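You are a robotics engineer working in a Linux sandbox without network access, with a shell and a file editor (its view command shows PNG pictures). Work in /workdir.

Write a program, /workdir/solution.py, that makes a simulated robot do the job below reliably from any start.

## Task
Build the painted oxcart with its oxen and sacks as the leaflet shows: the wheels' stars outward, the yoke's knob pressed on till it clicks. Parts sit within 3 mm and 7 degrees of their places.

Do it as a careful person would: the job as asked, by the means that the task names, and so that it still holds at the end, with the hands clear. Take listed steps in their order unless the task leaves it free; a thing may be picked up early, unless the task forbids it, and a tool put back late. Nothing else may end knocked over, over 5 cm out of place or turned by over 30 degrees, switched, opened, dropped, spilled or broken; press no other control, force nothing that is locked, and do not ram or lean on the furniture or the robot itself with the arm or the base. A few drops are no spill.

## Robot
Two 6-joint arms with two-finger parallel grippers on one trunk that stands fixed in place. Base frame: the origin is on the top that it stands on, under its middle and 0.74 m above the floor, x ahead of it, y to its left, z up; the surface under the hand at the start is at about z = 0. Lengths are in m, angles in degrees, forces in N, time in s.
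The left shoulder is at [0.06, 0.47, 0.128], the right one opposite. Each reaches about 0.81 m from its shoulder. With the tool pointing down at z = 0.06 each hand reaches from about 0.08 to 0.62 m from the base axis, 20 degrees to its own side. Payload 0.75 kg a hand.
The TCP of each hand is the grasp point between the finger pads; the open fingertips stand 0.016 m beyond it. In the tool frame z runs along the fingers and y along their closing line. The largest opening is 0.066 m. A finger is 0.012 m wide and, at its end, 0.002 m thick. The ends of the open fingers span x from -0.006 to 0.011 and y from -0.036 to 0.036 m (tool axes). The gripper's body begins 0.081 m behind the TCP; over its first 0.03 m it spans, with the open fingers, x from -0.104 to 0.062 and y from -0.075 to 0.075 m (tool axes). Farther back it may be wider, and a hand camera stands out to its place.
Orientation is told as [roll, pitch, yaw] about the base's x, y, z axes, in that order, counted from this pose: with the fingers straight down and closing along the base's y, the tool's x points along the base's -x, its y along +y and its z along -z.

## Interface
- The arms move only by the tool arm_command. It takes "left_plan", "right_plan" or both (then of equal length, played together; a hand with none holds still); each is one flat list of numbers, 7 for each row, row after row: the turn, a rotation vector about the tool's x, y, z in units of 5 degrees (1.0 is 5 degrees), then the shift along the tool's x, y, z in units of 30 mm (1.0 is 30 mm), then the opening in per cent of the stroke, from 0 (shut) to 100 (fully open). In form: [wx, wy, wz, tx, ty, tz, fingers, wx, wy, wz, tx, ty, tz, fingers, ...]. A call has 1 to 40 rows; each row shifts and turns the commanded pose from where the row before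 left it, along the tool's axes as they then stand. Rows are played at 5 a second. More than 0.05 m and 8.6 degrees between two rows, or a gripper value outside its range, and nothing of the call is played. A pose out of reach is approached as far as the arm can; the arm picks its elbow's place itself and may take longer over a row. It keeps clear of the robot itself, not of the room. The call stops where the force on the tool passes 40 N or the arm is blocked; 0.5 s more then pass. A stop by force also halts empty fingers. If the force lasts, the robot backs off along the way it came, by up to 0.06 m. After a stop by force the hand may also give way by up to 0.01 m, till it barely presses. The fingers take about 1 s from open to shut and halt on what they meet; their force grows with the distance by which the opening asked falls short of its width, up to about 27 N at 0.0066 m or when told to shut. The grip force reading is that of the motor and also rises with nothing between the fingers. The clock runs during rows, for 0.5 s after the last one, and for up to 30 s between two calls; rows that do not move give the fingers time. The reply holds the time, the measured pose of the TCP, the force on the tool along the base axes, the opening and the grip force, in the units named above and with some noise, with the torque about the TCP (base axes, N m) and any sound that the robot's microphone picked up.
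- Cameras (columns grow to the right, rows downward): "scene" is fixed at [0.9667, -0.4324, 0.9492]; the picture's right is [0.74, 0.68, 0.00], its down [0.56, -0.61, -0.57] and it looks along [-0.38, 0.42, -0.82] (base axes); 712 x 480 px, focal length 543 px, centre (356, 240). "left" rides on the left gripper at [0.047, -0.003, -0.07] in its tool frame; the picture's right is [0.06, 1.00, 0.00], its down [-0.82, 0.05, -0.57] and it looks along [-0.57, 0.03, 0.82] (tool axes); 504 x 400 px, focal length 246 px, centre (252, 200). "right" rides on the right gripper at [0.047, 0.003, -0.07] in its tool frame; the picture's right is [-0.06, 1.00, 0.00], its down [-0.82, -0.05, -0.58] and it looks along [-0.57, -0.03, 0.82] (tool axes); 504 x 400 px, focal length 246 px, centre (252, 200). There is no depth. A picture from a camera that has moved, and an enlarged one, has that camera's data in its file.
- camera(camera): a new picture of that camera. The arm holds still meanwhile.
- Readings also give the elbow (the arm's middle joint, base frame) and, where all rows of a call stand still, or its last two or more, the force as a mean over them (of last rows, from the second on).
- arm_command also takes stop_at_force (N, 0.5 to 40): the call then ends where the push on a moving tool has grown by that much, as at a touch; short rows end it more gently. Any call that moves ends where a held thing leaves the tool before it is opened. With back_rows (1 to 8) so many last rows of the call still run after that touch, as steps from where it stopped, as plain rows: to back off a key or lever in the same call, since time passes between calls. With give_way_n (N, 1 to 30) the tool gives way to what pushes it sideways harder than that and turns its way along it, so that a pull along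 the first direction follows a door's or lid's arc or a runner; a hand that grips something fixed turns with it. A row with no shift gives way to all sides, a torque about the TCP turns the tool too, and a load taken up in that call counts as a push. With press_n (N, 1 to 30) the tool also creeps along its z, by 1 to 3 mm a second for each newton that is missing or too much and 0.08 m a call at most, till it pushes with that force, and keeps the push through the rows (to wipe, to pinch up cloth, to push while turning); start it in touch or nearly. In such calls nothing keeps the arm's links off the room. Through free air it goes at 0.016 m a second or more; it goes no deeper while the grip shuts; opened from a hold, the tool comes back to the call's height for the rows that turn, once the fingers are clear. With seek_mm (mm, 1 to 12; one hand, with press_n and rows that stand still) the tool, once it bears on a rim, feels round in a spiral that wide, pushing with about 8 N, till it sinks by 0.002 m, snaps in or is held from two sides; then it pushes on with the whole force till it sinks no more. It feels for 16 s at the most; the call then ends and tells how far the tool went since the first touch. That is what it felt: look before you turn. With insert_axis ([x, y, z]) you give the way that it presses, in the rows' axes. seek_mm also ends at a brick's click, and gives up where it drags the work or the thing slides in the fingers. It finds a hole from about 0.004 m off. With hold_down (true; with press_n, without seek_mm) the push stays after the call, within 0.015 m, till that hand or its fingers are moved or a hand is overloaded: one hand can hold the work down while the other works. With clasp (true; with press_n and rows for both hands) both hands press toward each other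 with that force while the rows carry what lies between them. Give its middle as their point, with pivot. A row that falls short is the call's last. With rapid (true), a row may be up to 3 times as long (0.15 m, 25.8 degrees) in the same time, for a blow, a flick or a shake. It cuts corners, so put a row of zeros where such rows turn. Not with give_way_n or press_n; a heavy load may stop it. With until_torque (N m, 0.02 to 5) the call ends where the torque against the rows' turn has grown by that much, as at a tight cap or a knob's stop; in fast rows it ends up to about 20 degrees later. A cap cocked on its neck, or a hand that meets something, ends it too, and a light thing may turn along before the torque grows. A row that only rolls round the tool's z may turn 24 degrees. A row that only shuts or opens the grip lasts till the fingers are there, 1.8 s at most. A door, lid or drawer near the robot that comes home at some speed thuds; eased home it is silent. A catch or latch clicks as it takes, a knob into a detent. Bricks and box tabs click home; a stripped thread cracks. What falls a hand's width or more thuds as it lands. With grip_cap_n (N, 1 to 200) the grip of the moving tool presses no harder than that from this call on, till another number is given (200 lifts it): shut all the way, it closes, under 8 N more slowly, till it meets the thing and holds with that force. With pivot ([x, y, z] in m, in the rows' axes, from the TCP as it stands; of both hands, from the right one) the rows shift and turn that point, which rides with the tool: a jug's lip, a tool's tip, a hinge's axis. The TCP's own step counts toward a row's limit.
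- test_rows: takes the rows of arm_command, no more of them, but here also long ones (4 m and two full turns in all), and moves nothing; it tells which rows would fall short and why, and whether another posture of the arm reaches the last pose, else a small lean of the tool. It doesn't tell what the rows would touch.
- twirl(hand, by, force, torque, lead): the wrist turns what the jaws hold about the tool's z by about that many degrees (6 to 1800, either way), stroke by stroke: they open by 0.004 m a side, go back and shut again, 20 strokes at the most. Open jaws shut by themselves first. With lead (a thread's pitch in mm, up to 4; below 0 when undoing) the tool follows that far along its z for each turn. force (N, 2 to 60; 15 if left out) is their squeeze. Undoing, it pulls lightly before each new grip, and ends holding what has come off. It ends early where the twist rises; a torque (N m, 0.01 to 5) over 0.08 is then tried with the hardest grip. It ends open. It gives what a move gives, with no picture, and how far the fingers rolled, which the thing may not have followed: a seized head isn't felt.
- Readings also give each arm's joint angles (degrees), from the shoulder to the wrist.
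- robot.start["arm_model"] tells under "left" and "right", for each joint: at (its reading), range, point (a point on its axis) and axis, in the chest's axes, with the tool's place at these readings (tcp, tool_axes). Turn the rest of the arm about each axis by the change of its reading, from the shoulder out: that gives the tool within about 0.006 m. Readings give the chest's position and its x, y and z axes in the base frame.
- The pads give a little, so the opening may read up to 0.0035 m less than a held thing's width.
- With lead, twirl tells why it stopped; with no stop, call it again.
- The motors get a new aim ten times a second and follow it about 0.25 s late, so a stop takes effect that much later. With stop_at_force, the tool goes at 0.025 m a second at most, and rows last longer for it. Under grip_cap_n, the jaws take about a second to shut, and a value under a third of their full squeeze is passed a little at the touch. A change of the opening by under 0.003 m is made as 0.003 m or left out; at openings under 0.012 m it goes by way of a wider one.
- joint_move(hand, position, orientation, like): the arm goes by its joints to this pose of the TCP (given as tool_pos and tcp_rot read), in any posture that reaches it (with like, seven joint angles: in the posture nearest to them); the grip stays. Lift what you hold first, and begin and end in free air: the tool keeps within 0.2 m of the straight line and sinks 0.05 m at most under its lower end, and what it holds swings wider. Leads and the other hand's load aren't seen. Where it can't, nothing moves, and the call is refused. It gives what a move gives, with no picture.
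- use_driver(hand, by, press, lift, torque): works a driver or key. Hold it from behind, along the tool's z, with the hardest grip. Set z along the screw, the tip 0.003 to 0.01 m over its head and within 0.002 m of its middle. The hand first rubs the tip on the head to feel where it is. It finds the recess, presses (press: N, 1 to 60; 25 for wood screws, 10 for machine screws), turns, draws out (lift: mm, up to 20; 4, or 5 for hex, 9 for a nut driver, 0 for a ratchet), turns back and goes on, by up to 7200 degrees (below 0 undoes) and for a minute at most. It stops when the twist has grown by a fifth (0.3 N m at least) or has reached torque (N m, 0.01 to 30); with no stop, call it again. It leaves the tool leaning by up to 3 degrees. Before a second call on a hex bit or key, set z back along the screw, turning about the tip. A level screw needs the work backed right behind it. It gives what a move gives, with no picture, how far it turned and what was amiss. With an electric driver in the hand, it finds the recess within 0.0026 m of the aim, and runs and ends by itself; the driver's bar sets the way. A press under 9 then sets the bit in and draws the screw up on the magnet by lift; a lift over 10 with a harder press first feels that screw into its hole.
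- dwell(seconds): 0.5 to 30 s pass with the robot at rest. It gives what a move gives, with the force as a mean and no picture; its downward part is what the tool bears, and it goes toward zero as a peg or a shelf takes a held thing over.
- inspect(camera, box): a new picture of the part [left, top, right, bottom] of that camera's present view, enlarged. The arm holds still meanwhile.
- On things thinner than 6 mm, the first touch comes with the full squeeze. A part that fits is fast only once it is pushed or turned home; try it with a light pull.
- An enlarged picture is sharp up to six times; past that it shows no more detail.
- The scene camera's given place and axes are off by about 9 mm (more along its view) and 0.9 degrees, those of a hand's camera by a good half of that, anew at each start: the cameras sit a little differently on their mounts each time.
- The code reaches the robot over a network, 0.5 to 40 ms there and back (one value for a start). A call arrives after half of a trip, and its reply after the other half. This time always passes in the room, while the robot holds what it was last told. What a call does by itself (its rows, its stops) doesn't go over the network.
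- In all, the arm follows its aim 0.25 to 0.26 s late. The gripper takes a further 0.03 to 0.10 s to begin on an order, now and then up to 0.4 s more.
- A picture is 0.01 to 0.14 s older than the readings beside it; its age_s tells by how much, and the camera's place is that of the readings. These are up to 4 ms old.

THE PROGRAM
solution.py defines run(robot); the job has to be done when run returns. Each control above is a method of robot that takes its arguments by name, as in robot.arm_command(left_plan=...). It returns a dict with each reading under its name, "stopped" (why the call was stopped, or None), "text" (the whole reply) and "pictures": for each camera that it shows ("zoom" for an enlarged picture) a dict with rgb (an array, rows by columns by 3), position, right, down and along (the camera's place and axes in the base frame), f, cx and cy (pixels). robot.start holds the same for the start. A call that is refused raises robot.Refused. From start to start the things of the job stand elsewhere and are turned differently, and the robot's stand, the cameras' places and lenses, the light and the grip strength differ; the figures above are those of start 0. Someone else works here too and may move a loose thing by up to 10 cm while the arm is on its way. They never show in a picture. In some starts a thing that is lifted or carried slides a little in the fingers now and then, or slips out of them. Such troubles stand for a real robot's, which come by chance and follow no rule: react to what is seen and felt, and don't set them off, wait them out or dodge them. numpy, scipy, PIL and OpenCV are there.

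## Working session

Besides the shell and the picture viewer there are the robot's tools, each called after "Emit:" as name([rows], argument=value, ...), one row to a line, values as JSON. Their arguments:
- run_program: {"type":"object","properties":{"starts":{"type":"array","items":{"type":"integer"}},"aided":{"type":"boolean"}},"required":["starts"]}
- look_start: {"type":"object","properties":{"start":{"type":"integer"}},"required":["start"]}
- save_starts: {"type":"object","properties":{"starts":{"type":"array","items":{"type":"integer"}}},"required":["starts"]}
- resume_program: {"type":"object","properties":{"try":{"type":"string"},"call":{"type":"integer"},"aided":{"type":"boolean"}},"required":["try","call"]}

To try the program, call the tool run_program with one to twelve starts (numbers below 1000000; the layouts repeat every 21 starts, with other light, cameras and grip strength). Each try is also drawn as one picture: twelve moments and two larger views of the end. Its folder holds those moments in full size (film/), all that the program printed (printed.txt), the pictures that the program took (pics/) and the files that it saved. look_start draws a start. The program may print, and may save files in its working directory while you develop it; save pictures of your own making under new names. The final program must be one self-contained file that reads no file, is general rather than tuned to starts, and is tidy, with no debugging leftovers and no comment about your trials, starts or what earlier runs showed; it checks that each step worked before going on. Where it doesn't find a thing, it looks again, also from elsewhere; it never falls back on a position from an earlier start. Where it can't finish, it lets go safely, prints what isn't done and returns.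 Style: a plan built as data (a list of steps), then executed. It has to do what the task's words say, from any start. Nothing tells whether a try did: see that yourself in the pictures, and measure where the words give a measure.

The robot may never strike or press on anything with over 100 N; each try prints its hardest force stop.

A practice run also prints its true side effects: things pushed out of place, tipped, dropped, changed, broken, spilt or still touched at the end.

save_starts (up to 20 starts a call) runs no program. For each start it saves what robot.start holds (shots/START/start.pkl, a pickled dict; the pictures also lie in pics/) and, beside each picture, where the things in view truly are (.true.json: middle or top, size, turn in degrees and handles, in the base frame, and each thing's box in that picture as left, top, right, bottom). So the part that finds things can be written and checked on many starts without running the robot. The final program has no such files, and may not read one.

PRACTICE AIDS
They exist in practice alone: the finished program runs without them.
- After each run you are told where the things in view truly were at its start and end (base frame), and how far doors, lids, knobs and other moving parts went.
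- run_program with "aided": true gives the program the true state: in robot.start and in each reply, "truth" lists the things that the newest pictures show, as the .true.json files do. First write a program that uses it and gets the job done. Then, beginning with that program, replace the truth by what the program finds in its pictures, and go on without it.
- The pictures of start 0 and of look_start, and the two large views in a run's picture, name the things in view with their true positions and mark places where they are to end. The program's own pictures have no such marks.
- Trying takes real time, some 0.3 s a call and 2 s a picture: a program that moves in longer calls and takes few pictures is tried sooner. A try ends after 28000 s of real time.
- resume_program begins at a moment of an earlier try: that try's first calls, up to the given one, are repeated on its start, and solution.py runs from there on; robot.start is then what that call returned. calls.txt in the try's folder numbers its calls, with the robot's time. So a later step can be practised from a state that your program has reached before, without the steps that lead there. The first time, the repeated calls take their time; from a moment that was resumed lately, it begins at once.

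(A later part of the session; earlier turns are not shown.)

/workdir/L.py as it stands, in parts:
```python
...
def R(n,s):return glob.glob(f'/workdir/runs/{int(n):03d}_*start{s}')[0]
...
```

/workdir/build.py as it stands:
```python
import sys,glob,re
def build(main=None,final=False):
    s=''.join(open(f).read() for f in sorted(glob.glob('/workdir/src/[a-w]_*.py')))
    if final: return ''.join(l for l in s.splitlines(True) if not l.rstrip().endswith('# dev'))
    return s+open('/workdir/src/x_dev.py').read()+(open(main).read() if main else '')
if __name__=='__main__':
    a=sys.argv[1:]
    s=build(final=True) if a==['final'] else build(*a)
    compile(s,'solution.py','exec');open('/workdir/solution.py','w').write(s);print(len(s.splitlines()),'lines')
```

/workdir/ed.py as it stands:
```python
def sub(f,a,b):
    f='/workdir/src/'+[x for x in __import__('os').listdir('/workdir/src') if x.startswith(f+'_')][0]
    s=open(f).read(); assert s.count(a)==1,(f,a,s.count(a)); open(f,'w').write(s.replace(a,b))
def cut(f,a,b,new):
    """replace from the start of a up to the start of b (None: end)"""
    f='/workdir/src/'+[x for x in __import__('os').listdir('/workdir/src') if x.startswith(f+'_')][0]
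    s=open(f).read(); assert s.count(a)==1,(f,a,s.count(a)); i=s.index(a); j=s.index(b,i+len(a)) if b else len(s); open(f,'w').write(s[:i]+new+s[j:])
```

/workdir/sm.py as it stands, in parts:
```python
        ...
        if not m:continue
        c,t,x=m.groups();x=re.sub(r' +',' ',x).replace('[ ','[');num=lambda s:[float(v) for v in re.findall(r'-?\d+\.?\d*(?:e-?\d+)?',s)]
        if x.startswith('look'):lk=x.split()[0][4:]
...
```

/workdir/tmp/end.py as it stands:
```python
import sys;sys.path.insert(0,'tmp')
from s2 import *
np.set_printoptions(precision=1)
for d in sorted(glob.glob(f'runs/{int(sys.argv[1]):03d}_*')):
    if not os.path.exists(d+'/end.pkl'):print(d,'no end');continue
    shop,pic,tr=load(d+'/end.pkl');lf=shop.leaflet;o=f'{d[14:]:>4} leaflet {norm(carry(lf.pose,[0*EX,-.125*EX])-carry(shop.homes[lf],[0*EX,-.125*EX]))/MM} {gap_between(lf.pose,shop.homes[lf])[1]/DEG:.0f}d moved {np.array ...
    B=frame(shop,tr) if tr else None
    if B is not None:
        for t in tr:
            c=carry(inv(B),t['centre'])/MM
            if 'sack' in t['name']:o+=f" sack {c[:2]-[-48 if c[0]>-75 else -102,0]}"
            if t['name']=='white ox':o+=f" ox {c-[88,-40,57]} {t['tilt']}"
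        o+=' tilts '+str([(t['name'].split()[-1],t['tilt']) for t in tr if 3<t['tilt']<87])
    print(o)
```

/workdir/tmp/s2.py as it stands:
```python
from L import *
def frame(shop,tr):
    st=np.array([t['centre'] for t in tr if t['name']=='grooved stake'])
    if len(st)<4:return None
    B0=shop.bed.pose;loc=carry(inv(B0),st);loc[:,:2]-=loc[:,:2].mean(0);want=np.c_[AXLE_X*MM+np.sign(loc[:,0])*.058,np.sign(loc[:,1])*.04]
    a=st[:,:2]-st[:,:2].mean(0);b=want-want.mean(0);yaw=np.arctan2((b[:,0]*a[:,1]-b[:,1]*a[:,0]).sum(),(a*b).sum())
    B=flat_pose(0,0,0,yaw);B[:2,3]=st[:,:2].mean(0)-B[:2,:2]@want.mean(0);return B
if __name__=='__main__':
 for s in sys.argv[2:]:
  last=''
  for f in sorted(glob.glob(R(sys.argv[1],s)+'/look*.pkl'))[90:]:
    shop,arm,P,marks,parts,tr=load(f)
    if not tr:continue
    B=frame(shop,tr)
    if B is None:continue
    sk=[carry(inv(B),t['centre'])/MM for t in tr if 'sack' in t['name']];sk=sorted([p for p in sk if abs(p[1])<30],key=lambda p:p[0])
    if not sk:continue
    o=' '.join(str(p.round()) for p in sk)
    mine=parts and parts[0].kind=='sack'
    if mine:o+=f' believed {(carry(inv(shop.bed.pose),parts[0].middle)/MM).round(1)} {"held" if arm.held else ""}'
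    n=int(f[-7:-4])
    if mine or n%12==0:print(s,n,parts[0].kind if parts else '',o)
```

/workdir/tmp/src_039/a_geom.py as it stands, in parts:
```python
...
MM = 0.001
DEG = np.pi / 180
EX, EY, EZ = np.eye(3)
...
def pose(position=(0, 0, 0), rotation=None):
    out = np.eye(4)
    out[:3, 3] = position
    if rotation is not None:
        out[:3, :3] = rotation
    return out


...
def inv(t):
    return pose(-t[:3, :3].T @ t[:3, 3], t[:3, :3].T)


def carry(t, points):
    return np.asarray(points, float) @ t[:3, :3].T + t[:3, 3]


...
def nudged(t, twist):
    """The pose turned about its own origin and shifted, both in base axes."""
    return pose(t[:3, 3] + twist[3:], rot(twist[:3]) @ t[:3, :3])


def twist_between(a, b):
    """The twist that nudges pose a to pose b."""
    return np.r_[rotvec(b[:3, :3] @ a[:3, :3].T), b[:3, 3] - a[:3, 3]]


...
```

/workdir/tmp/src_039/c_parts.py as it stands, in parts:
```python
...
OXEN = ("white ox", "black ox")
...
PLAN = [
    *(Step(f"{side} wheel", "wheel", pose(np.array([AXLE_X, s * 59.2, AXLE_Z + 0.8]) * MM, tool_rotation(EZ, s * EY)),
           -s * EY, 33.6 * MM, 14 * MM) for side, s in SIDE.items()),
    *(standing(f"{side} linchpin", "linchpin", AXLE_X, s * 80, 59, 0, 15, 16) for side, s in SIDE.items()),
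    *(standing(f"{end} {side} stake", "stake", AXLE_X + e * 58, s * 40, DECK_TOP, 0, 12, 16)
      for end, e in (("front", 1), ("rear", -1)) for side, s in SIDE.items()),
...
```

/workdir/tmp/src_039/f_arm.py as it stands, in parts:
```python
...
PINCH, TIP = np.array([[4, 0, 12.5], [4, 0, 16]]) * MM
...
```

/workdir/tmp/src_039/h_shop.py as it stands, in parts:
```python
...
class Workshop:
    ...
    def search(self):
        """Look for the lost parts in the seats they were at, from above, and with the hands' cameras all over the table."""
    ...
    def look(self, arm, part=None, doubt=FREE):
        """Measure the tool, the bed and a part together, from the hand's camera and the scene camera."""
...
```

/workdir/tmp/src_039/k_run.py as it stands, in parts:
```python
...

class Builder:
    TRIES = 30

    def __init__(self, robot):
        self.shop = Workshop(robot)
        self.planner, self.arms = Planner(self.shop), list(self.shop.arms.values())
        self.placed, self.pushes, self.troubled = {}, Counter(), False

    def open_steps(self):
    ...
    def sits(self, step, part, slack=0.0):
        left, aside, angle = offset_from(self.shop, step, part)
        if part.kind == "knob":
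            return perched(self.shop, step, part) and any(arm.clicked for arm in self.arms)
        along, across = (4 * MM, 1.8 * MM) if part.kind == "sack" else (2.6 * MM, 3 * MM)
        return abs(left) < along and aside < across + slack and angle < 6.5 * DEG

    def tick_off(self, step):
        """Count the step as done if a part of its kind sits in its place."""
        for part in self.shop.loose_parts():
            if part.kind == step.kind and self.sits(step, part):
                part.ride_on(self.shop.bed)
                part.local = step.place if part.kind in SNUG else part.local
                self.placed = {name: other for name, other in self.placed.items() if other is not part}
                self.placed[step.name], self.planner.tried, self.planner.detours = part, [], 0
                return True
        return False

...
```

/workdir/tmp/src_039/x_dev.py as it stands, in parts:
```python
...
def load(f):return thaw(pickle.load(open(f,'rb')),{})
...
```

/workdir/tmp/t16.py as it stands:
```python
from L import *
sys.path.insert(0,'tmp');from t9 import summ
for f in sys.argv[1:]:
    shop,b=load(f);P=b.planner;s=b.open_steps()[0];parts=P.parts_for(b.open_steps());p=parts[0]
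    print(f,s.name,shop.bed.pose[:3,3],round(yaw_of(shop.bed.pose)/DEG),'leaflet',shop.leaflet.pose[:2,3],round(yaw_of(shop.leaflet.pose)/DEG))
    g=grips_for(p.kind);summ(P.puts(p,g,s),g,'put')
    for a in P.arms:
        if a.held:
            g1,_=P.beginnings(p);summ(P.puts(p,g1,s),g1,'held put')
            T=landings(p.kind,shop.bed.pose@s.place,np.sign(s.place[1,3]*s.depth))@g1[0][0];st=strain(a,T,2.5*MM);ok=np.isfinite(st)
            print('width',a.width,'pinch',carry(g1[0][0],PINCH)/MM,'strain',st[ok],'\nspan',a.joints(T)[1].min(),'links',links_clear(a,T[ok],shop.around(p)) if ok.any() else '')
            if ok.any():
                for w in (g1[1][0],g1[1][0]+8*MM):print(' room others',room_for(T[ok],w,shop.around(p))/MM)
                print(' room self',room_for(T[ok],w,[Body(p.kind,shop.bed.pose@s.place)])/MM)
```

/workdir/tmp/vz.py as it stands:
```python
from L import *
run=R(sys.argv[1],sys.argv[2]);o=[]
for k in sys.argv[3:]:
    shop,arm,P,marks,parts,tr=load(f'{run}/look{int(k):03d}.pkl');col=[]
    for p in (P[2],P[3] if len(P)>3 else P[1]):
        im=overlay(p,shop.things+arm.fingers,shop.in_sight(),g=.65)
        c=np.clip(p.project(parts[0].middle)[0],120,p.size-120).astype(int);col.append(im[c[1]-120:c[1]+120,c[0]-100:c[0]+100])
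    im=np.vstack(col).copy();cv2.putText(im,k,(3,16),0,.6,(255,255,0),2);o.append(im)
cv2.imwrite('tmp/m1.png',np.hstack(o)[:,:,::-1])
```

```bash
cd /workdir && ./py tmp/end.py 039 | sed "s/ tilts.*linchpin', [0-9])\]//"; for s in 42 43 49 51 52 53 54 57 60 66 74 76; do echo "$s: $(grep -E 'TROUBLE' runs/039_start$s/out.txt | sed 's/ [0-9]*\] TROUBLE//;s/the //g' | cut -c1-60| tr '\n' ';')"; done
```

```text
  42 leaflet [29.3 28.6] 3d moved [70.4  0.7  0.9] sack [-0.  -0.7] ox [-0.2  0.5  0. ] 0 sack [0.  0.7]
  43 leaflet [24.  23.1] 4d moved [100.6   0.8   0.4] sack [-0.5 -1.1] ox [-0.4  0.9  0. ] 0 sack [0.  1.2]
  49 leaflet [33.3 33.5] 3d moved [71.7  0.7  0.3] sack [ 0.5 -0.2] ox [ 0.1 -0.1  0. ] 0 sack [-0.5  1.2] tilts [('linchpin', 4), ('ox', 4)]
  51 leaflet [47.2 47. ] 2d moved [61.2  1.5  2. ] sack [1.  1.1] ox [-0.9  0.5  0. ] 0 sack [-0.1  1.4] tilts [('linchpin', 5), ('ox', 4)]
  52 leaflet [40.9 40.9] 2d moved [93.3  0.5  1.5] sack [ 1.  -0.2] ox [ 0.1 -0.8  0. ] 0 sack [ 0.  -1.3]
  53 leaflet [33. 32.] 3d moved [134.6   1.2  34.1] sack [0.4 0.1] ox [-0.6  0.1  0. ] 0 sack [ 1.6 -1.4]
  54 leaflet [30.3 30.3] 1d moved [111.1   1.    0.2] sack [-0.3  0.3] ox [-0.3  1.   0. ] 0 sack [1.8 1.7]
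  57 leaflet [32.3 32.3] 0d moved [68.5  1.8  1.1] sack [ 1.5 -1.8] ox [-0.1  0.1  0. ] 0 sack [ 0.5 -0.2]
  60 leaflet [19.3 19.2] 0d moved [84.1  1.3  0.7] sack [ 1.1 -1.3] ox [-0.1  0.3  0. ] 0 sack [ 0.6 -0.9]
  66 leaflet [34.6 33.9] 4d moved [93.9  0.3  0.3] sack [-0.   1.2] ox [-0.7  1.1  0. ] 0 sack [-0.  -0.7]
  74 leaflet [28.7 28.4] 3d moved [109.    1.   31.8] sack [-0.7 -0.8] ox [-0.6  0.9  0. ] 0 sack [-1.3  0.4]
  76 leaflet [24.7 24.4] 3d moved [69.2  1.2  0.2] sack [ 1. -0.] ox [0.3 0.4 0. ] 0 sack [0.6 0.3]
42: 
43: [1549 black ox isn't where it should be;
49: [1392 jaws didn't get hold of white ox;
51: [1621 no black ox is to be seen;[1693 black ox isn't where it should be;
52: [537 linchpin can't be set in from this grip;[550 linchpin has shifted in fingers, which would be in way;[587 linchpin has shifted in fingers, which would be in way;[599 linchpin has shifted in fingers, which would be in way;[633 linchpin has shifted in fingers, which would be in way;[645 linchpin has shifted in fingers, which would be in way;
53: [504 right arm was stopped: stopped in row 1 (right hand): h;[2078 black ox has shifted in fingers, which would be in way;[2611 left arm was stopped: stopped in row 2 (left hand): fo;[3144 right arm was stopped: stopped in row 7 (right hand): ;
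54: 
57: [1628 black ox isn't where it should be;
60: 
66: [1584 yoke isn't where it should be;
74: [2016 black ox has shifted in fingers, which would be in way;[2371 yoke can't be set in from this grip;
76: [1280 right arm has no clear way;[1925 sack lies otherwise than it seemed;[2007 sack lies otherwise than it seemed;
```

```bash
cd /workdir && cat > tmp/o4.py <<'E'
import glob,re,sys
for d in sorted(glob.glob('runs/03[89]_*')):
    cur=None;o=[]
    for l in open(d+'/out.txt'):
        if 'STEP' in l:cur=re.search(r'STEP PUT (\w+) ox  ([LR])',l);tr=[]
        if m:=re.search(r'look(\d+)',l):lk=m[1];sh=l.split()[-1]
        if cur and ' try ' in l:tr.append(l.split()[4]+'/'+l.rsplit('[',1)[1].split()[0])
        if cur and 'left at' in l:o.append(f"{cur[1][0]}{lk} {' '.join(tr)} "+re.sub(r'(\.\d)\d',r'\1',re.sub(' +',' ',l.split('left at')[1].strip())))
    print(d[5:].replace('_start',':'),' | '.join(o))
E
python3 tmp/o4.py; cat > tmp/ve.py <<'E'
from L import *
o=[]
for s in sys.argv[2:]:
    shop,p,tr=load(R(sys.argv[1],s)+'/end.pkl');o.append((255*(p.rgb/255.)**.75).astype(np.uint8))
while len(o)%2:o.append(0*o[0])
cv2.imwrite('tmp/m1.png',np.vstack([np.hstack(o[i:i+2]) for i in range(0,len(o),2)])[:,:,::-1])
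E
./py tmp/ve.py 039 49 51
```

```text
038:23 w154 0.33/1. [-0.4 0.2 -0.0 -0.8 -0.8 -0.3] | b161 1.91/1. [-0.1 0.2 -0.2 1.7 1. 1.5]
038:25 w150 2.29/1. [11.6 0.6 -0.7 -1. 1.4 2.9] | w165 0.54/1. [-0.3 -0.4 -0.0 -0.5 0.4 0.2] | b172 0.49/-1. [ 1.0 0.1 -0.2 1.4 1.5 0.2]
038:27 w142 5.07/1. 0.59/1. [-0.6 0.2 -0.0 -0.7 0.2 -0.6] | b156 0.08/-1. [-0.0 0.1 -0.3 0.6 1.1 0.4]
038:35 w147 2.68/1. [10.9 -2.7 -0.9 1.0 0.7 5.1 ] | w155 0.58/-1. [-0.6 -1.5 -0.4 -0.1 -0.7 1.0] | b170 1.9/-1. [ 0.4 -0.2 -0.4 0.0 -0.4 0.0]
038:37 w156 1.59/1. [-0.4 -0.8 -0.4 1.9 -1.4 1.6] | b170 0.42/1. [ 0.4 0.0 0.1 -0.8 -0.0 -1.3]
038:38 w137 1.31/1. [-0.5 0.6 -0.5 -0.9 0.1 -0.0] | b144 0.93/1. [-0.2 0.1 -0.0 0.8 0.3 2. ]
038:40 w156 2.09/1. [-0.5 -0.6 0.5 0.7 -1.1 1.6] | b170 1.14/1. [ 0.6 0.4 -0.0 -1.0 -0.1 -0.4]
038:41 w145 0.56/1. [-1.7 0.0 0.1 -0.9 -1.4 -0.3] | b158 -0.17/-1. [-11.8 0.4 -1.1 -0.4 -1.5 2.6] | b166 0.23/-1. [-0.2 0.1 -0.5 0.6 0.6 1.0]
038:45 w187 1.19/1. [-1.6 1.1 -0.6 -1.5 -1.2 -0.1] | b201 1.18/1. [1.0 0.1 0.0 0.7 1.6 0.0]
038:47 w160 0.87/1. [-1.1 0.3 -0.4 -0.4 -1.0 -0.2] | b175 1.53/1. [ 0.1 -0.4 0.5 0.4 -0.2 -0.3]
038:50 w145 0.88/-1. [-0.1 -1.3 -0.5 0.0 0.0 0.7] | b160 -0.01/1. [-0.4 -0.1 0.4 -0.6 -1.0 -0.6]
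038:55 
039:42 w169 0.33/1. [-0.2 0.9 0.0 -1.1 0.9 -0.5] | b176 0.88/-1. [-0.3 0.2 0.1 -0.1 0.6 0.4]
039:43 w153 2.76/1. [-0.5 -0.4 -0.1 0.3 -0.7 1.8] | b162 0.19/-1. [ 1.3 0.3 0.0 -1.5 0.3 -0.3]
039:49 w141 1.28/1. [-0.5 0.1 -0.2 -0.4 0.6 0.1] | b155 0.52/1. [-0.0 4.4 -0.2 -0.6 1.5 3.5 ]
039:51 w154 1.11/1. [-0.4 0.0 0.0 -0.6 -0.0 -0.0] | b175 0.87/1. [ 0.2 4.1 -0.8 -2.4 -0.3 1.5]
039:52 w155 2.79/1. [-2.5 0.3 -0.2 -0.7 -2.0 0.8] | b169 0.49/1. [ 0.9 -0.2 0.1 1.6 1.7 0.1]
039:53 w168 2.52/1. [11.0 -0.8 -0.6 0.8 -0.3 4.0] | w176 1.51/-1. [10.9 0.5 1.1 0.8 -0.3 3.4] | w192 0.45/-1. [-0.6 -0.3 0.3 -0.7 -0.6 -0.0] | b209 0.17/1. [-0.0 -0.0 -0.1 -0.3 -0.8 -1.0]
039:54 w142 1.43/1. [-1.4 0.0 -0.1 -0.9 -0.7 0.6] | b149 0.61/1. [ 0.0 0.5 -0.4 -0.9 -0.0 0.7]
039:57 w149 0.6/1. [-1.1 0.0 0.3 -0.6 -0.3 -0.2] | b164 -1.08/-1. [-0.0 0.4 -0.3 0.0 -0.2 1.2]
039:60 w143 0.59/1. [-0.5 0.2 -0.3 -1.0 0.1 -0.3] | b157 1.3/1. [-0.2 0.0 0.2 1.0 0.8 1.0]
039:66 w145 1.09/-1. [-0.2 0.3 -0.3 -1.1 0.3 0.3] | b159 2.14/-1. [-0.1 0.3 -1.2 -0.9 -1.0 -0.3]
039:74 w159 0.8/-1. [-0.1 4.3 0.4 -3.0 0.9 1.6] | w182 0.5/1. [-1.6 -0.0 0.0 -1.0 -0.9 -0.5] | b206 -1.39/-1. [-11.7 0.2 -0.9 -0.5 -1.9 1.7] | b214 -0.59/-1. [ 0.4 0.0 -0.9 -0.8 -0.4 -1.6]
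039:76 w149 -0.03/-1. [ 0.3 -1.1 -0.8 0.4 0.1 0.3] | b163 -1.52/-1. [ 0.0 0.2 0.4 0.2 0.1 -0.7]
```

View /workdir/tmp/m1.png

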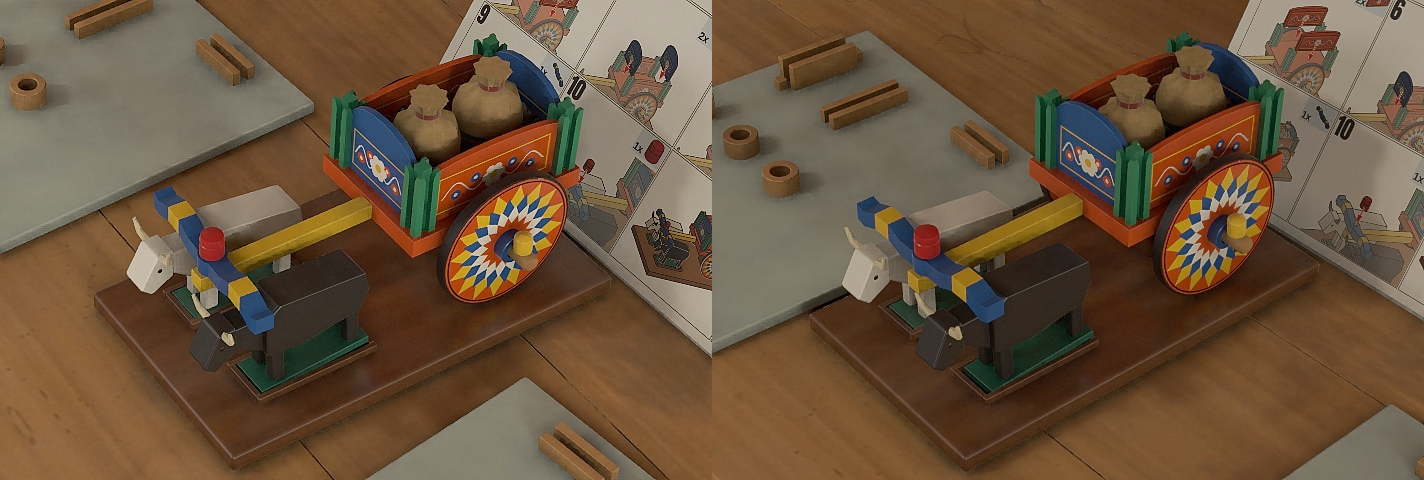

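```bash
cd /workdir && cat > tmp/o5.py <<'E'
from L import *
import re
for d in sorted(glob.glob('runs/03[89]_*')):
    cur=None
    for l in open(d+'/out.txt'):
        if 'STEP' in l:cur=re.search(r'STEP PUT (\w+) ox  ([LR])',l);sl=[]
        if m:=re.search(r'look(\d+)',l):lk=int(m[1])
        if cur and ' slide ' in l:sl.append([float(x) for x in re.findall(r'-?\d+\.?\d*',l.split('slide')[1])])
        if cur and ' try ' in l:tl=lk;tw=[float(x) for x in re.findall(r'-?\d+\.?\d*',l.rsplit('[',1)[1])]
        if cur and 'left at' in l:
            la=[float(x) for x in re.findall(r'-?\d+\.?\d*',l.split('left at')[1])]
            shop,arm,P,marks,parts,tr=load(f'{d}/look{tl:03d}.pkl');ox=parts[0];st=[s for s in PLAN if s.kind==ox.kind][0]
            L_=inv(shop.bed.pose@st.place)@ox.pose;c=(np.array(tw)*[41,14,0]-16*EX)*MM;c2=(np.array(tw)*[-41,14,0]-16*EX)*MM
            off=(carry(L_,c)-c)/MM*[*tw[:2],1];off2=(carry(L_,c2)-c2)/MM*[*tw[:2],1]
            bad='ROLL' if abs(la[0])>5 else 'PITCH' if abs(la[1])>3 else ''
            print(d[6:].replace('_start',':'),cur[1][0],cur[2],int(tw[0]),'corner',off.round(1),'other y,z',off2[1:].round(1),'att',(twist_between(pose(),L_)[:3]/DEG).round(),'lag',(np.array(sl[-1][1:3])*tw[:2]).round(1),bad)
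E
./py tmp/o5.py | sed 's/  */ /g' > tmp/o5.txt; grep -E "ROLL|PITCH" tmp/o5.txt; echo; grep -vE "ROLL|PITCH" tmp/o5.txt | awk 'NR%3==0'
```

```text
38:25 w R 1 corner [ 0.2 -3. 2.4] other y,z [-2.4 7.1] att [15. 3. 0.] lag [-3.6 -3.3] ROLL
38:35 w R 1 corner [-0.1 -0.8 2.7] other y,z [-1.3 5.7] att [ 9. 2. -0.] lag [4.5 2.7] ROLL
38:41 b L -1 corner [-0.6 -0.7 -0.1] other y,z [-1.6 1.1] att [-15. -1. -1.] lag [-2.6 -1.2] ROLL
39:49 b L 1 corner [-1. 0.2 0.6] other y,z [0.4 6.4] att [-12. 4. 0.] lag [-2.7 -1.6] PITCH
39:51 b L 1 corner [-1.7 -0.6 0.9] other y,z [0. 6.4] att [-14. 4. 0.] lag [-4.4 -2.2] PITCH
39:53 w R 1 corner [2.3 0. 2.6] other y,z [-0.2 8.3] att [14. 4. -1.] lag [-1.6 -0.3] ROLL
39:53 w R -1 corner [-1.2 0.7 1.6] other y,z [1.5 8.3] att [15. -5. 0.] lag [-2.6 -0.1] ROLL
39:74 w R -1 corner [ 0.6 -0.1 9.6] other y,z [-4.3 0.9] att [14. 6. 2.] lag [-0.1 -1.2] PITCH
39:74 b L -1 corner [ 0.9 -2.2 -1.2] other y,z [-0.3 6. ] att [-16. -5. 1.] lag [-1.5 -1. ] ROLL

38:25 w R 1 corner [-0.1 -1.6 0.6] other y,z [-1.8 6.1] att [15. 4. -1.] lag [-3. -2.5] 
38:27 b L -1 corner [-1.1 1.4 0.1] other y,z [0.6 2.2] att [-10. -1. -1.] lag [-2.6 -1.8] 
38:37 w R 1 corner [1.5 0.8 1.6] other y,z [1.6 5.2] att [12. 3. 0.] lag [-2.1 -0.5] 
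38:38 b L 1 corner [ 0.4 -0.2 1. ] other y,z [0.4 6.2] att [-12. 4. -0.] lag [-1.1 -0.8] 
38:41 w R 1 corner [-0.3 -1.8 0.6] other y,z [-1.1 5.8] att [15. 4. 0.] lag [-2.7 -2.8] 
38:45 b L 1 corner [1.2 0.1 1.3] other y,z [0.3 6.5] att [-14. 4. 0.] lag [-1.2 -3.3] 
38:50 w R -1 corner [1. 0.3 1. ] other y,z [0.4 6.4] att [ 9. -4. 0.] lag [0.8 1.3] 
39:42 b L -1 corner [ 1.1 -0.6 1. ] other y,z [0.3 6.1] att [-15. -4. 0.] lag [-0.6 -2. ] 
39:49 w R 1 corner [ 0.8 -2.6 1.4] other y,z [-1.8 5. ] att [14. 3. 0.] lag [-1.6 -2.6] 
39:52 b L 1 corner [ 0.3 -0.4 0.5] other y,z [0.4 6.9] att [-12. 5. -0.] lag [-1.1 -1.2] 
39:54 w R 1 corner [ 0.3 -1.7 1.5] other y,z [-1.2 4.2] att [15. 2. 0.] lag [-4.2 -2.2] 
39:57 b L -1 corner [-0. -0.5 -0.9] other y,z [-1. 6.] att [-15. -5. -1.] lag [-2.2 -3.9] 
39:66 w R -1 corner [-0.1 -1.8 1.2] other y,z [-3.6 1.9] att [16. -0. 1.] lag [-1.5 -2.6] 
39:74 b L -1 corner [ 0.7 -1.3 -0.5] other y,z [-0.7 4.9] att [-15. -4. -0.] lag [-2.2 -1.7] 
```

```bash
cd /workdir && cat > tmp/ed6.py <<'E'
from ed import *
cut('k','        along, across = (4 * MM','\n\n    def tick_off','''        along, across, lean = ALLOWED.get(part.kind, (2.6, 3, 6.5))
        return abs(left) < along * MM and aside < across * MM + slack and angle < lean * DEG''')
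sub('k','class Builder:','''# How far from its place a part may seem to be: mm along and across its way, and degrees.
# An ox with one end on its pocket's rim leans by 4 degrees.
ALLOWED = {"sack": (4, 1.8, 6.5), **dict.fromkeys(OXEN, (2.6, 3, 3.2))}


class Builder:''')
E
PYTHONPATH=. python3 tmp/ed6.py; ./G 39 52 480 700 "STEP|TROUBLE|in hand|try|grasp|left at" | cut -c1-130; W=130 ./T 039 53 74 | cut -c1-150 | sed 's/\[[^]]*\]//g'
```

```text
[489 477] STEP GET right linchpin R 0.78 z [ 0. 0.34 -0.94] x [-0. -0.94 -0.34]
[504 499] grasp miss [0.43 0.53 0.49] width 10.6 12.0
[512 503] in hand [ 0.22 0.96 -0.08 0.44 -0.49 0.21]
[512 503] STEP PUT right linchpin R 1.34 z [ 0.06 0.35 -0.93] x [-0.17 -0.92 -0.36]
[537 521] TROUBLE the linchpin can't be set in from this grip
[544 528] STEP PUT right linchpin R 2.49 z [ 0.03 0.86 -0.52] x [-0. 0.52 0.86]
[550 542] TROUBLE the linchpin has shifted in the fingers, which would be in the way
[555 542] STEP PUT right linchpin R 3.3 z [ 0. 0.28 -0.96] x [-0.01 -0.96 -0.29]
[587 576] TROUBLE the linchpin has shifted in the fingers, which would be in the way
[594 583] STEP PUT right linchpin R 1.47 z [ 0.02 -0.02 -1. ] x [ 0.01 1. -0.02]
[599 593] TROUBLE the linchpin has shifted in the fingers, which would be in the way
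[604 593] STEP PUT right linchpin R 6.12 z [-0.02 0.23 -0.97] x [-0.01 -0.97 -0.23]
[633 630] TROUBLE the linchpin has shifted in the fingers, which would be in the way
[640 637] STEP PUT right linchpin R 4.44 z [ 0.01 -0.01 -1. ] x [ 0.01 1. -0.01]
[645 647] TROUBLE the linchpin has shifted in the fingers, which would be in the way
[650 647] STEP PUT right linchpin R 9.2 z [ 0.01 0.28 -0.96] x [-0.01 -0.96 -0.28]
[676 679] try 1 1.48 [0.55 4.08 0. ] [13.1 -1.37 0.01] in hand [ 0.88 -14.06 -0.16 -3.82 -0.28 -0.35]
[685 689] left at [ 0.34 3.83 -0.1 -0.58 1.08 1.37]
[695 689] STEP GET front left stake L 0.42 z [-0. -0.34 -0.94] x [ 0. 0.94 -0.34]
== 039_start53 <116 L15 ! lost sack> <pleaflet> <pleaflet> <pright> <pbed> <pbed> <pbed> <pbed> <pbed>
477 L37 GET right wheel R 0.92: <504 L39 HEARD stopped in row 1 (right hand): the held thing left the tool; the comm> <504 L39 TRO
1162 L101 PUT right side R 7.0: 6.0 0.8 => 0d 0.5 0.2 0.8
1428 L126 PUT front sack L 0.73: 0.5 0.6 0.5 => 46d -0.4 0.4 0.2
1520 L135 PUT rear sack R 0.9: 0.6 => 34d 0.8 0.5 0.2
1581 L142 PUT white ox STOP yoke R 3.56: 0.1 => 0d -0.5 0.2 -0.1 <pbed> <1635 L147 ! blocked>
1665 L150 PUT white ox STOP white ox R 8.29: 1.6 => 1d -1.3 0.0 2.1
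1716 L157 PUT white ox STOP white ox R 8.87: 0.4 => 0d 0.2 0.1 1.0
1767 L164 PUT white ox R 4.41: 2.5 => 11d 0.8 -0.4 4.0
1831 L172 PUT white ox R 7.63: 1.5 => 11d 0.8 -0.4 3.5
1892 L180 PUT white ox STOP white ox R 15.02: 2.5 => 1d 0.0 0.3 2.1 <pbed>
1976 L188 PUT white ox R 6.03: 0.5 => 1d -0.7 -0.7 -0.1
2046 L195 PUT black ox L 3.03: <2078 L198 TROUBLE the black ox has shifted in the fingers, which would be in the way>
2084 L198 PUT black ox STOP black ox L 7.1: 0.5 => 1d 0.8 -0.0 0.1
2135 L205 PUT black ox L 4.57: 0.2 => 0d -0.3 -0.8 -1.1
2199 L212 PUT yoke STOP yoke R 12.4: 0.6 => 0d 0.1 -0.3 0.4
2248 L219 PUT yoke STOP yoke R 13.27: 0.5 => 0d 0.1 0.5 0.3
2303 L226 PUT yoke STOP yoke R 14.19: -0.6 => 0d 1.3 -0.9 -0.6
2349 L233 PUT yoke STOP yoke R 15.7: 0.3 => 0d 1.5 0.1 0.7
2398 L240 PUT yoke STOP yoke R 16.51: -0.6 => 1d 2.0 -0.6 -0.8
2444 L247 PUT yoke STOP yoke R 17.45: 0.4 => 0d 0.9 0.2 0.6
2493 L254 PUT yoke STOP yoke R 18.43: 0.9 => 1d 0.9 0.8 0.6
2545 L261 PUT yoke R 5.75: 4.4 -0.1 => 1d 0.3 -0.0 -0.1
2595 L266 GET knob L 3.04: <2611 L268 HEARD stopped in row 2 (left hand): the force on the tool passed its limit > <2611 L268 TROU
2643 L271 PUT knob L 2.05: 3.1 => 1d -0.9 0.0 2.1
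2690 L276 PRESS knob left 1.54 551.47: <2712 L278 HEARD None > <2712 L278 ! pressed 8 True  [8.8
2765 L283 PUT front sack R 3.7: 0.6 => 25d -1.3 0.9 0.3
2824 L290 PUT front sack L 3.92: 0.5 => 35d 1.8 -1.7 0.4
2896 L298 PUT rear sack L 3.53: -0.2 -0.1 => 15d 2.0 -1.1 -0.0
2969 L307 PUT rear sack R 3.66: 0.2 => 35d -0.1 1.7 -0.0
3028 L314 PUT rear sack L 4.12: 0.3 => 15d 0.2 -0.8 1.0 <3077 L319 ! sack > <3082 L320 ! sack [-101.67 -0.91 9
== 039_start74 <84 L11 ! lost linchpin> <pleaflet> <pleaflet> <pright> <pbed> <pbed> <pbed> <pbed> <pbed>
664 L57 PUT right linchpin R 0.71: 16.0 16.1 0.4 => 4d 0.4 -1.1 1.4
1489 L134 PUT front sack L 0.78: 0.6 => 46d -0.1 0.4 0.4
1558 L141 PUT rear sack R 0.96: -0.4 => 24d 0.8 1.5 -0.1
1623 L148 PUT white ox STOP white ox R 14.54: 0.5 => 0d 0.7 0.5 0.7
1676 L155 PUT white ox R 10.23: <1678 L155 ! journey miss 12.22 1.22  [0.44 -0.17 0> 0.8 => 4d 
1744 L163 PUT white ox STOP yoke R 4.02: 0.4 => 0d 1.1 1.5 0.6
1793 L170 PUT white ox STOP white ox R 21.37: 0.3 => 0d -0.6 0.2 0.2 <pbed>
1870 L178 PUT white ox R 3.88: <1872 L178 ! journey miss 13.93 1.56  [1.08 -0.18 0.> 0.5 => 2d -
1934 L185 PUT black ox STOP black ox L 6.16: 0.1 => 0d -1.1 0.6 -0.4
1985 L192 PUT black ox L 3.93: <2016 L195 TROUBLE the black ox has shifted in the fingers, which would be in the way>
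2022 L195 PUT black ox STOP black ox L 8.46: 0.5 => 0d -0.1 -0.8 0.1
2075 L202 PUT black ox L 3.81: -1.4 => 12d -0.5 -1.9 1.8
2141 L210 PUT black ox L 7.7: -0.6 => 1d -0.8 -0.4 -1.6 <pbed>
2231 L218 PUT yoke STOP yoke R 12.13: 0.2 => 0d -0.1 0.1 0.2
2283 L225 PUT yoke STOP yoke R 13.86: 0.9 => 0d 1.9 -0.1 0.5
2341 L232 PUT yoke R 7.86: <2371 L235 TROUBLE the yoke can't be set in from this grip>
2377 L235 PUT yoke STOP yoke R 14.14: 0.3 => 1d -0.6 -1.3 0.1
2427 L242 PUT yoke STOP yoke R 16.05: 0.7 => 1d 0.1 1.1 0.8
2474 L249 PUT yoke STOP yoke R 16.99: -0.1 => 0d -0.6 0.1 -0.1
2524 L256 PUT yoke STOP yoke R 17.95: 0.1 => 0d 1.8 0.5 -0.0
2573 L263 PUT yoke STOP yoke R 19.18: 0.2 => 1d 0.7 -0.5 0.3
2621 L270 PUT yoke STOP yoke R 20.13: 0.7 => 1d -0.6 -2.8 -0.2
2677 L277 PUT yoke R 4.31: 0.3 => 1d 0.3 0.1 -0.3
2746 L284 PUT knob L 4.89: 2.1 => 2d -0.4 0.8 1.9
2790 L289 PRESS knob left 2.51 547.35: <2809 L291 HEARD None > <2809 L291 ! pressed 5 True  [-6.8
2862 L296 PUT rear sack L 3.77: 1.0 1.0 => 32d 1.4 -0.8 0.2
2937 L304 PUT rear sack R 3.54: -0.2 -0.3 0.0 => 18d 0.3 -1.3 -0.1
2992 L310 GET rear sack L 1.55: <2993 L310 ! journey miss 12.93 1.1  [0.65 0.81 -0.88 >
3015 L313 PUT rear sack L 3.28: 3.5 3.5 2.9 => 178d 0.9 -0.5 1.4
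3105 L322 PUT rear sack R 4.14: 0.5 => 172d -0.4 -0.6 0.4 <3149 L326 ! journey miss 12.87 1.57  [0
```

```bash
cd /workdir && ./G 39 53 2170 2580 "STEP|in hand" | grep -v try | cut -c1-130 | head -24; sed -i 's/links_clear(a,T\[ok\],shop.around(p))/elbow_room(a,T[ok],shop.around(p))/' tmp/t16.py; ./py tmp/t16.py runs/039_start53/at2248.pkl runs/039_start53/at2303.pkl; ./G 39 52 513 600 | grep -v feed | cut -c1-150; ./py tmp/vz.py 039 52 50 51 52 53 54 55 56 57
```

```text
[2179 2279] STEP GET yoke STOP yoke R 11.71 z [-0. -0. -1.] x [-0.94 0.34 -0. ]
[2199 2336] in hand [ 0.32 -0.01 0.08 0.41 0.05 -1.48]
[2199 2336] STEP PUT yoke STOP yoke R 12.4 z [ 0. 0. -1.] x [-0.77 0.64 0. ]
[2229 2369] STEP GET yoke R 8.3 z [ 0.15 0.75 -0.64] x [-0.06 -0.64 -0.77]
[2248 2418] in hand [ 6.43 0.25 -0.25 -0.55 -4.17 -0.89]
[2248 2418] STEP PUT yoke STOP yoke R 13.27 z [ 0.11 0.76 -0.64] x [-0.12 -0.63 -0.77]
[2282 2466] STEP GET yoke R 10.97 z [ 0.15 0.75 -0.64] x [-0.06 -0.64 -0.77]
[2303 2518] in hand [ 5.87 -0.91 -0.96 1.31 -3.33 1.01]
[2303 2518] STEP PUT yoke STOP yoke R 14.19 z [-0.15 0.74 -0.65] x [ 0.1 -0.65 -0.76]
[2330 2557] STEP GET yoke R 11.18 z [ 0.15 0.75 -0.64] x [-0.06 -0.64 -0.77]
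[2349 2602] in hand [ 6.2 0.35 -0.47 0.06 -3.73 -0.62]
[2349 2602] STEP PUT yoke STOP yoke R 15.7 z [-0.15 0.75 -0.64] x [ 0.1 -0.63 -0.77]
[2379 2639] STEP GET yoke R 10.95 z [ 0.15 0.75 -0.64] x [-0.06 -0.64 -0.77]
[2398 2684] in hand [ 5.64 -0.33 -0.77 -0.56 -3.08 -1.16]
[2398 2684] STEP PUT yoke STOP yoke R 16.51 z [-0.59 0.48 -0.65] x [ 0.49 -0.43 -0.76]
[2425 2730] STEP GET yoke R 11.42 z [ 0.15 0.75 -0.64] x [-0.06 -0.64 -0.77]
[2444 2780] in hand [ 6. 0.18 -0.07 -0.16 -3.79 -1.36]
[2444 2780] STEP PUT yoke STOP yoke R 17.45 z [-0.6 0.48 -0.64] x [ 0.49 -0.41 -0.77]
[2473 2819] STEP GET yoke R 11.06 z [ 0.15 0.75 -0.64] x [-0.06 -0.64 -0.77]
[2493 2868] in hand [ 6.43 0.21 -0.12 -0.54 -4.2 0.13]
[2493 2868] STEP PUT yoke STOP yoke R 18.43 z [ 0.11 0.76 -0.64] x [-0.11 -0.63 -0.77]
[2526 2916] STEP GET yoke R 10.9 z [ 0.16 0.85 -0.5 ] x [-0.05 -0.5 -0.87]
[2545 2967] in hand [ 6.04 -0.85 0.01 -1.59 -4.48 -1.67]
[2545 2967] STEP PUT yoke R 5.75 z [ 0.06 0.86 -0.51] x [-0.05 -0.51 -0.86]
runs/039_start53/at2248.pkl yoke [0.48 0.03 0.  ] -5 leaflet [0.32 0.03] -5
    put left 10 859:8.3 750:8.3 540:8.6 747:8.9 647:9.0 61:9.4 211:9.4 942:9.5 [ 0.01 -0.87 -0.5 ]
    put right 25 541:5.8 751:6.0 646:6.1 861:6.7 62:7.1 212:7.1 754:7.1 749:7.2 [ 0.17  0.85 -0.5 ]
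    held put left 0 
    held put right 0 
width 0.0122 pinch [39.62 -0.04  9.75] strain [6.54] 
span 0.5934892793093535 links [0.01]
 room others [5.18]
 room others [5.08]
 room self [3.61]
runs/039_start53/at2303.pkl yoke [0.48 0.03 0.  ] -5 leaflet [0.32 0.03] -5
    put left 10 859:8.3 750:8.3 540:8.6 747:8.9 647:9.0 211:9.4 61:9.4 942:9.5 [ 0.01 -0.87 -0.5 ]
    put right 25 541:5.8 751:6.0 646:6.1 861:6.7 62:7.1 212:7.1 754:7.1 749:7.2 [ 0.17  0.85 -0.5 ]
    held put left 0 
    held put right 0 
width 0.0122 pinch [39.63  0.27 13.16] strain [6.83] 
span 0.5946720197839369 links [0.01]
 room others [6.9]
 room others [6.9]
 room self [3.47]
[517 508] look49 right dtool [ 0.14 -0.05 -0.03 -0.17 0.56 -0.21] share 0.64 0.92 linchpin 0.86/0.88
[523 512] look50 right dtool [-0.02 0.05 -0.25 -0.32 -0.66 -0.41] share 0.77 0.84 linchpin 0.90/0.87
[537 521] catch up [ 65. 49. 38. 49. 63. 47. 62. 44. 54. 23. 68. 9. -18. 43. -27. 8.]
[537 521] look51 right dtool [ 0.18 -0.08 -0.19 -0.33 -0.36 -0.55] share 0.48 0.88 linchpin 0.81/0.00
[537 521] TROUBLE the linchpin can't be set in from this grip
[544 528] STEP PUT right linchpin R 2.49 z [ 0.03 0.86 -0.52] x [-0. 0.52 0.86]
[550 542] catch up [ 88. 87. 55. 70. 68. 96. 56. 117. 53. 139. 61. -19. 20. 49. -25. 53.]
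[550 542] look52 right dtool [-0.31 -0.05 -0.22 -0.33 -0.94 -0.78] share 0.73 0.91 linchpin 0.96/0.77
[550 542] TROUBLE the linchpin has shifted in the fingers, which would be in the way
[555 542] STEP PUT right linchpin R 3.3 z [ 0. 0.28 -0.96] x [-0.01 -0.96 -0.29]
[560 557] look53 right dtool [-0.02 0.29 -0.09 0.74 1.1 0.5 ] share 0.61 0.9 linchpin 0.80/0.85
[568 562] look54 right dtool [-0.02 -0.07 0.16 -0.49 -0.46 -0.32] share 0.63 0.9 linchpin 0.98/0.85
[587 576] catch up [ 70. 60. 46. 56. 61. 53. 76. 53. 36. 38. 63. 14. 21. 49. -23. 49.]
[587 576] look55 right dtool [ 0.01 -0.25 0.09 -0.86 -0.47 -0.86] share 0.59 0.9 linchpin 0.95/0.00
[587 576] TROUBLE the linchpin has shifted in the fingers, which would be in the way
[594 583] STEP PUT right linchpin R 1.47 z [ 0.02 -0.02 -1. ] x [ 0.01 1. -0.02]
[599 593] catch up [165. 151. 127. 126. 127. 113. 38. 115. 33. 65. 42. 70. 17. 74. -15. 124.]
[599 593] look56 right dtool [-1. 0.86 0.07 1.03 0.56 2.04] share 0.73 0.9 linchpin 0.91/0.88
[599 593] TROUBLE the linchpin has shifted in the fingers, which would be in the way
```

View /workdir/tmp/m1.png

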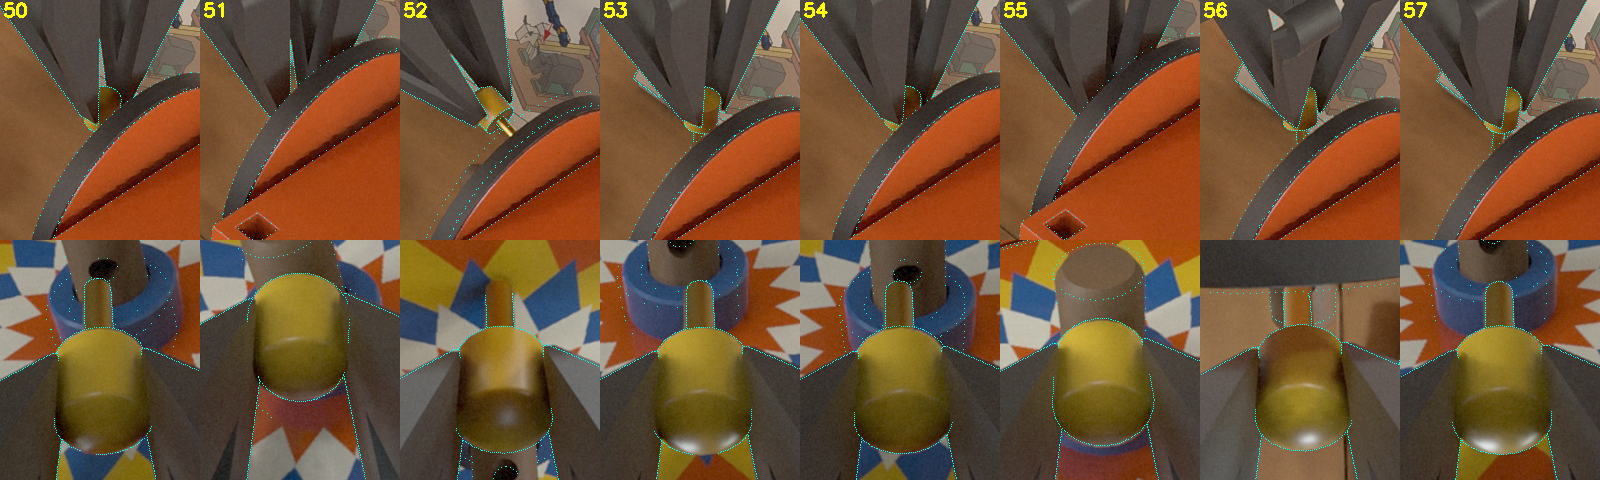

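```bash
cd /workdir && cat > tmp/l5.py <<'E'
from L import *
import re,collections
D=collections.defaultdict(list)
for d in sorted(glob.glob('runs/03[89]_*')):
    for l in open(d+'/out.txt'):
        if m:=re.search(r'look(\d+)',l):lk=int(m[1]);kind=l.split()[-2]
        if re.search(r'\] in hand',l) and 'try' not in l and kind in('yoke','wheel','stake','gate','side'):
            v=[float(x) for x in re.findall(r'-?\d+\.?\d*',l.split('in hand')[1])]
            shop,arm,P,marks,parts,tr=load(f'{d}/look{lk:03d}.pkl');p=parts[0];y=p.local[1,:3];g=carry(inv(p.local),PINCH)/MM
            Lp=nudged(p.local,-np.r_[np.array(v[:3])*DEG,0,0,0]);ax=abs(y).argmax()
            ln=lambda M:np.arcsin(M[2,ax]*np.sign(M[1,ax]))/DEG
            if abs(ln(Lp))>2.5:D[kind,round(arm.width/MM/4)*4].append(f'{ln(Lp):.0f}>{ln(p.local):.0f}')
for k,v in D.items():print(k,' '.join(v))
E
./py tmp/l5.py; ./G 39 53 2595 2640 | cut -c1-160; grep -E "^(260[5-9]|261[01]|314[0-4]) " runs/039_start53/trace.txt | sed 's/  */ /g'| cut -c1-170; ./G 39 53 3085 3160 "push l|TROUBLE" ;./G 39 53 3130 3145 " push " | tail -4
```

```text
('yoke', 12) -5>2 -5>0 -5>2 -5>2 -5>2 5>-1 -5>1 -5>1 -5>1 -5>1 -5>1 -5>1 -5>1 -5>1 -5>1 5>1 5>-1 5>-1 -5>1 5>-1 -5>0 -5>0 -5>1 -5>1 -5>1
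('stake', 16) 5>-1 5>0 5>1 5>0 -5>-0
('side', 4) 3>2 4>1 4>-0 4>0 3>-0 -4>-0
('gate', 4) -3>-1 4>0 -3>-1 -3>-1
('yoke', 16) -13>-9 -13>-10 -13>-10
('wheel', 8) -5>-1 -5>-1
[2595 3023] STEP GET knob L 3.04 z [ 0.44 -0.63 -0.64] x [ 0.37 -0.53 0.77]
[2601 3041] look267 left dtool [-0.03 0.21 0.09 -0.36 0.28 -0.05] share 0.8 0.86 knob 0.80/0.76
[2607 3044] look268 left dtool [-0.29 0.08 -0.09 0.13 0.54 -0.17] share 0.73 0.86 knob 0.78/0.89
[2611 3049] TEXT ['stops so far: 1, the hardest at 40 N', 'stopped in row 2 (left hand): the force on the tool passed its limit at 40 N (the readings are from a
[2611 3049] HEARD stopped in row 2 (left hand): the force on the tool passed its limit at 40 N (the readings are from after the stop); the commanded pose is now
[2611 3049] TROUBLE the left arm was stopped: stopped in row 2 (left hand): the force on the tool passed its limit at 40 N (the readings are from after the stop
[2612 3050] TEXT ['stops so far: 1, the hardest at 40 N']
[2621 3052] STEP GET knob L 4.25 z [ 0.54 -0.54 -0.64] x [-0.45 0.46 -0.77]
[2626 3061] look269 left dtool [-0.08 0.05 -0.08 0.13 0.68 -0.64] share 0.79 0.84 knob 0.76/0.69
[2632 3065] catch up [195. 149. 114. 124. 138. 129. 111. 96. 122. 134. 127. 132. 134. 133. 104. 58.]
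[2632 3065] look270 left dtool [ 0.16 -0.28 -0.15 -0.27 -0.01 0.13] share 0.85 0.83 knob 0.64/0.73
[2635 3071] grasp miss [ 0.56 -0.4 0.14] width 14.8 15.3
[2636 3072] lift [-1.18 -0.87 10.41] []
[2637 3073] lift [-0.05 -1.05 15.34] []
[2638 3074] lift [ 0.38 0.04 23.23] []
[2639 3075] lift [ 0.05 -0.37 34.44] []
2608 left [602.33 546.21 34.66] [ 23.38 37.41 0.85 -61.49 64.6 -56.99] w 0.029 0.0 F [-3.1, -0.8, 10.8] b [-0.11 0.86 -0.57 -0.24 -0.01 -0.37] 
2609 left [602.74 546.74 34.92] [ 23.49 37.63 0.55 -61.58 64.99 -57.39] w 0.029 0.0 F [-17.1, -1.2, 22.7] b [-0.09 0.47 -0.32 -0.32 -0.2 -0.62] 
2610 left [604.77 547.76 35.2 ] [ 23.49 37.68 0.46 -61.97 64.57 -57.73] w 0.029 0.0 F [-21.9, -3.1, 29.2] b [ 0.08 0.08 -0.17 -0.25 -0.05 -1.01] 
2611 left [605.7 546.82 33.68] [ 23.2 37.92 -0.14 -61.06 64.48 -58.45] w 0.029 0.0 F [-2.4, -1.9, 3.6] b [ 0.25 -0.31 -0.05 -0.34 -0.06 -1.4 ] stopped in row 2 (left hand
3140 right [224.28 -18.31 163.92] [61.45 10.53 3.46 23.02 65.25 22.93] w 0.0 24.7 F [-1.8, -24.6, 3.3] b [ 0.6 -0.28 0.7 0. -1.69 0.15] 
3142 right [224.68 -12.98 164.56] [61.87 11.56 1.79 22.51 65.93 23.93] w 0.0 24.7 F [-4.9, -38.1, 3.8] b [ 0.6 -0.28 0.7 0. -1.69 0.15] 
3144 right [225.55 -6.28 163.79] [62.39 12.92 -0.13 21.86 66.51 25. ] w 0.0 0.1 F [3.2, 8.8, 1.0] b [ 0.6 -0.28 0.7 0. -1.69 0.15] stopped in row 7 (right hand): the forc
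[3087 3775] ! push leaflet right [ -65. -212. 80.5] [ 8.02 89.64 -0.08] 101.15 [-0.33 0.57 -0.75] [-0.38 0.65 0.66]
[3117 3805] ! push leaflet right [-105. -212. 148.5] [-6.29 89.78 -0.07] 44.85 [-0.24 0.42 -0.87] [-0.44 0.76 0.48]
[3144 3830] TROUBLE the right arm was stopped: stopped in row 7 (right hand): the force on the tool passed its limit at 40 N (the readings are from after the stop); the c
[3137 3823] push 70.0 [-1.57 68.73 0.19] 31.5 [ -1.27 -48.25 -30.72]
[3139 3825] push 80.0 [-1.81 77.21 0.23] 22.56 [ -1.36 -47.97 -21.93]
[3141 3826] push 90.0 [ 5.82 81.76 1.21] 18.79 [ -0.82 -42.04 -16.51]
[3143 3828] push 100.0 [ 6.23 87.09 1.85] 13.45 [ -1.59 -38.6 -12.68]
```

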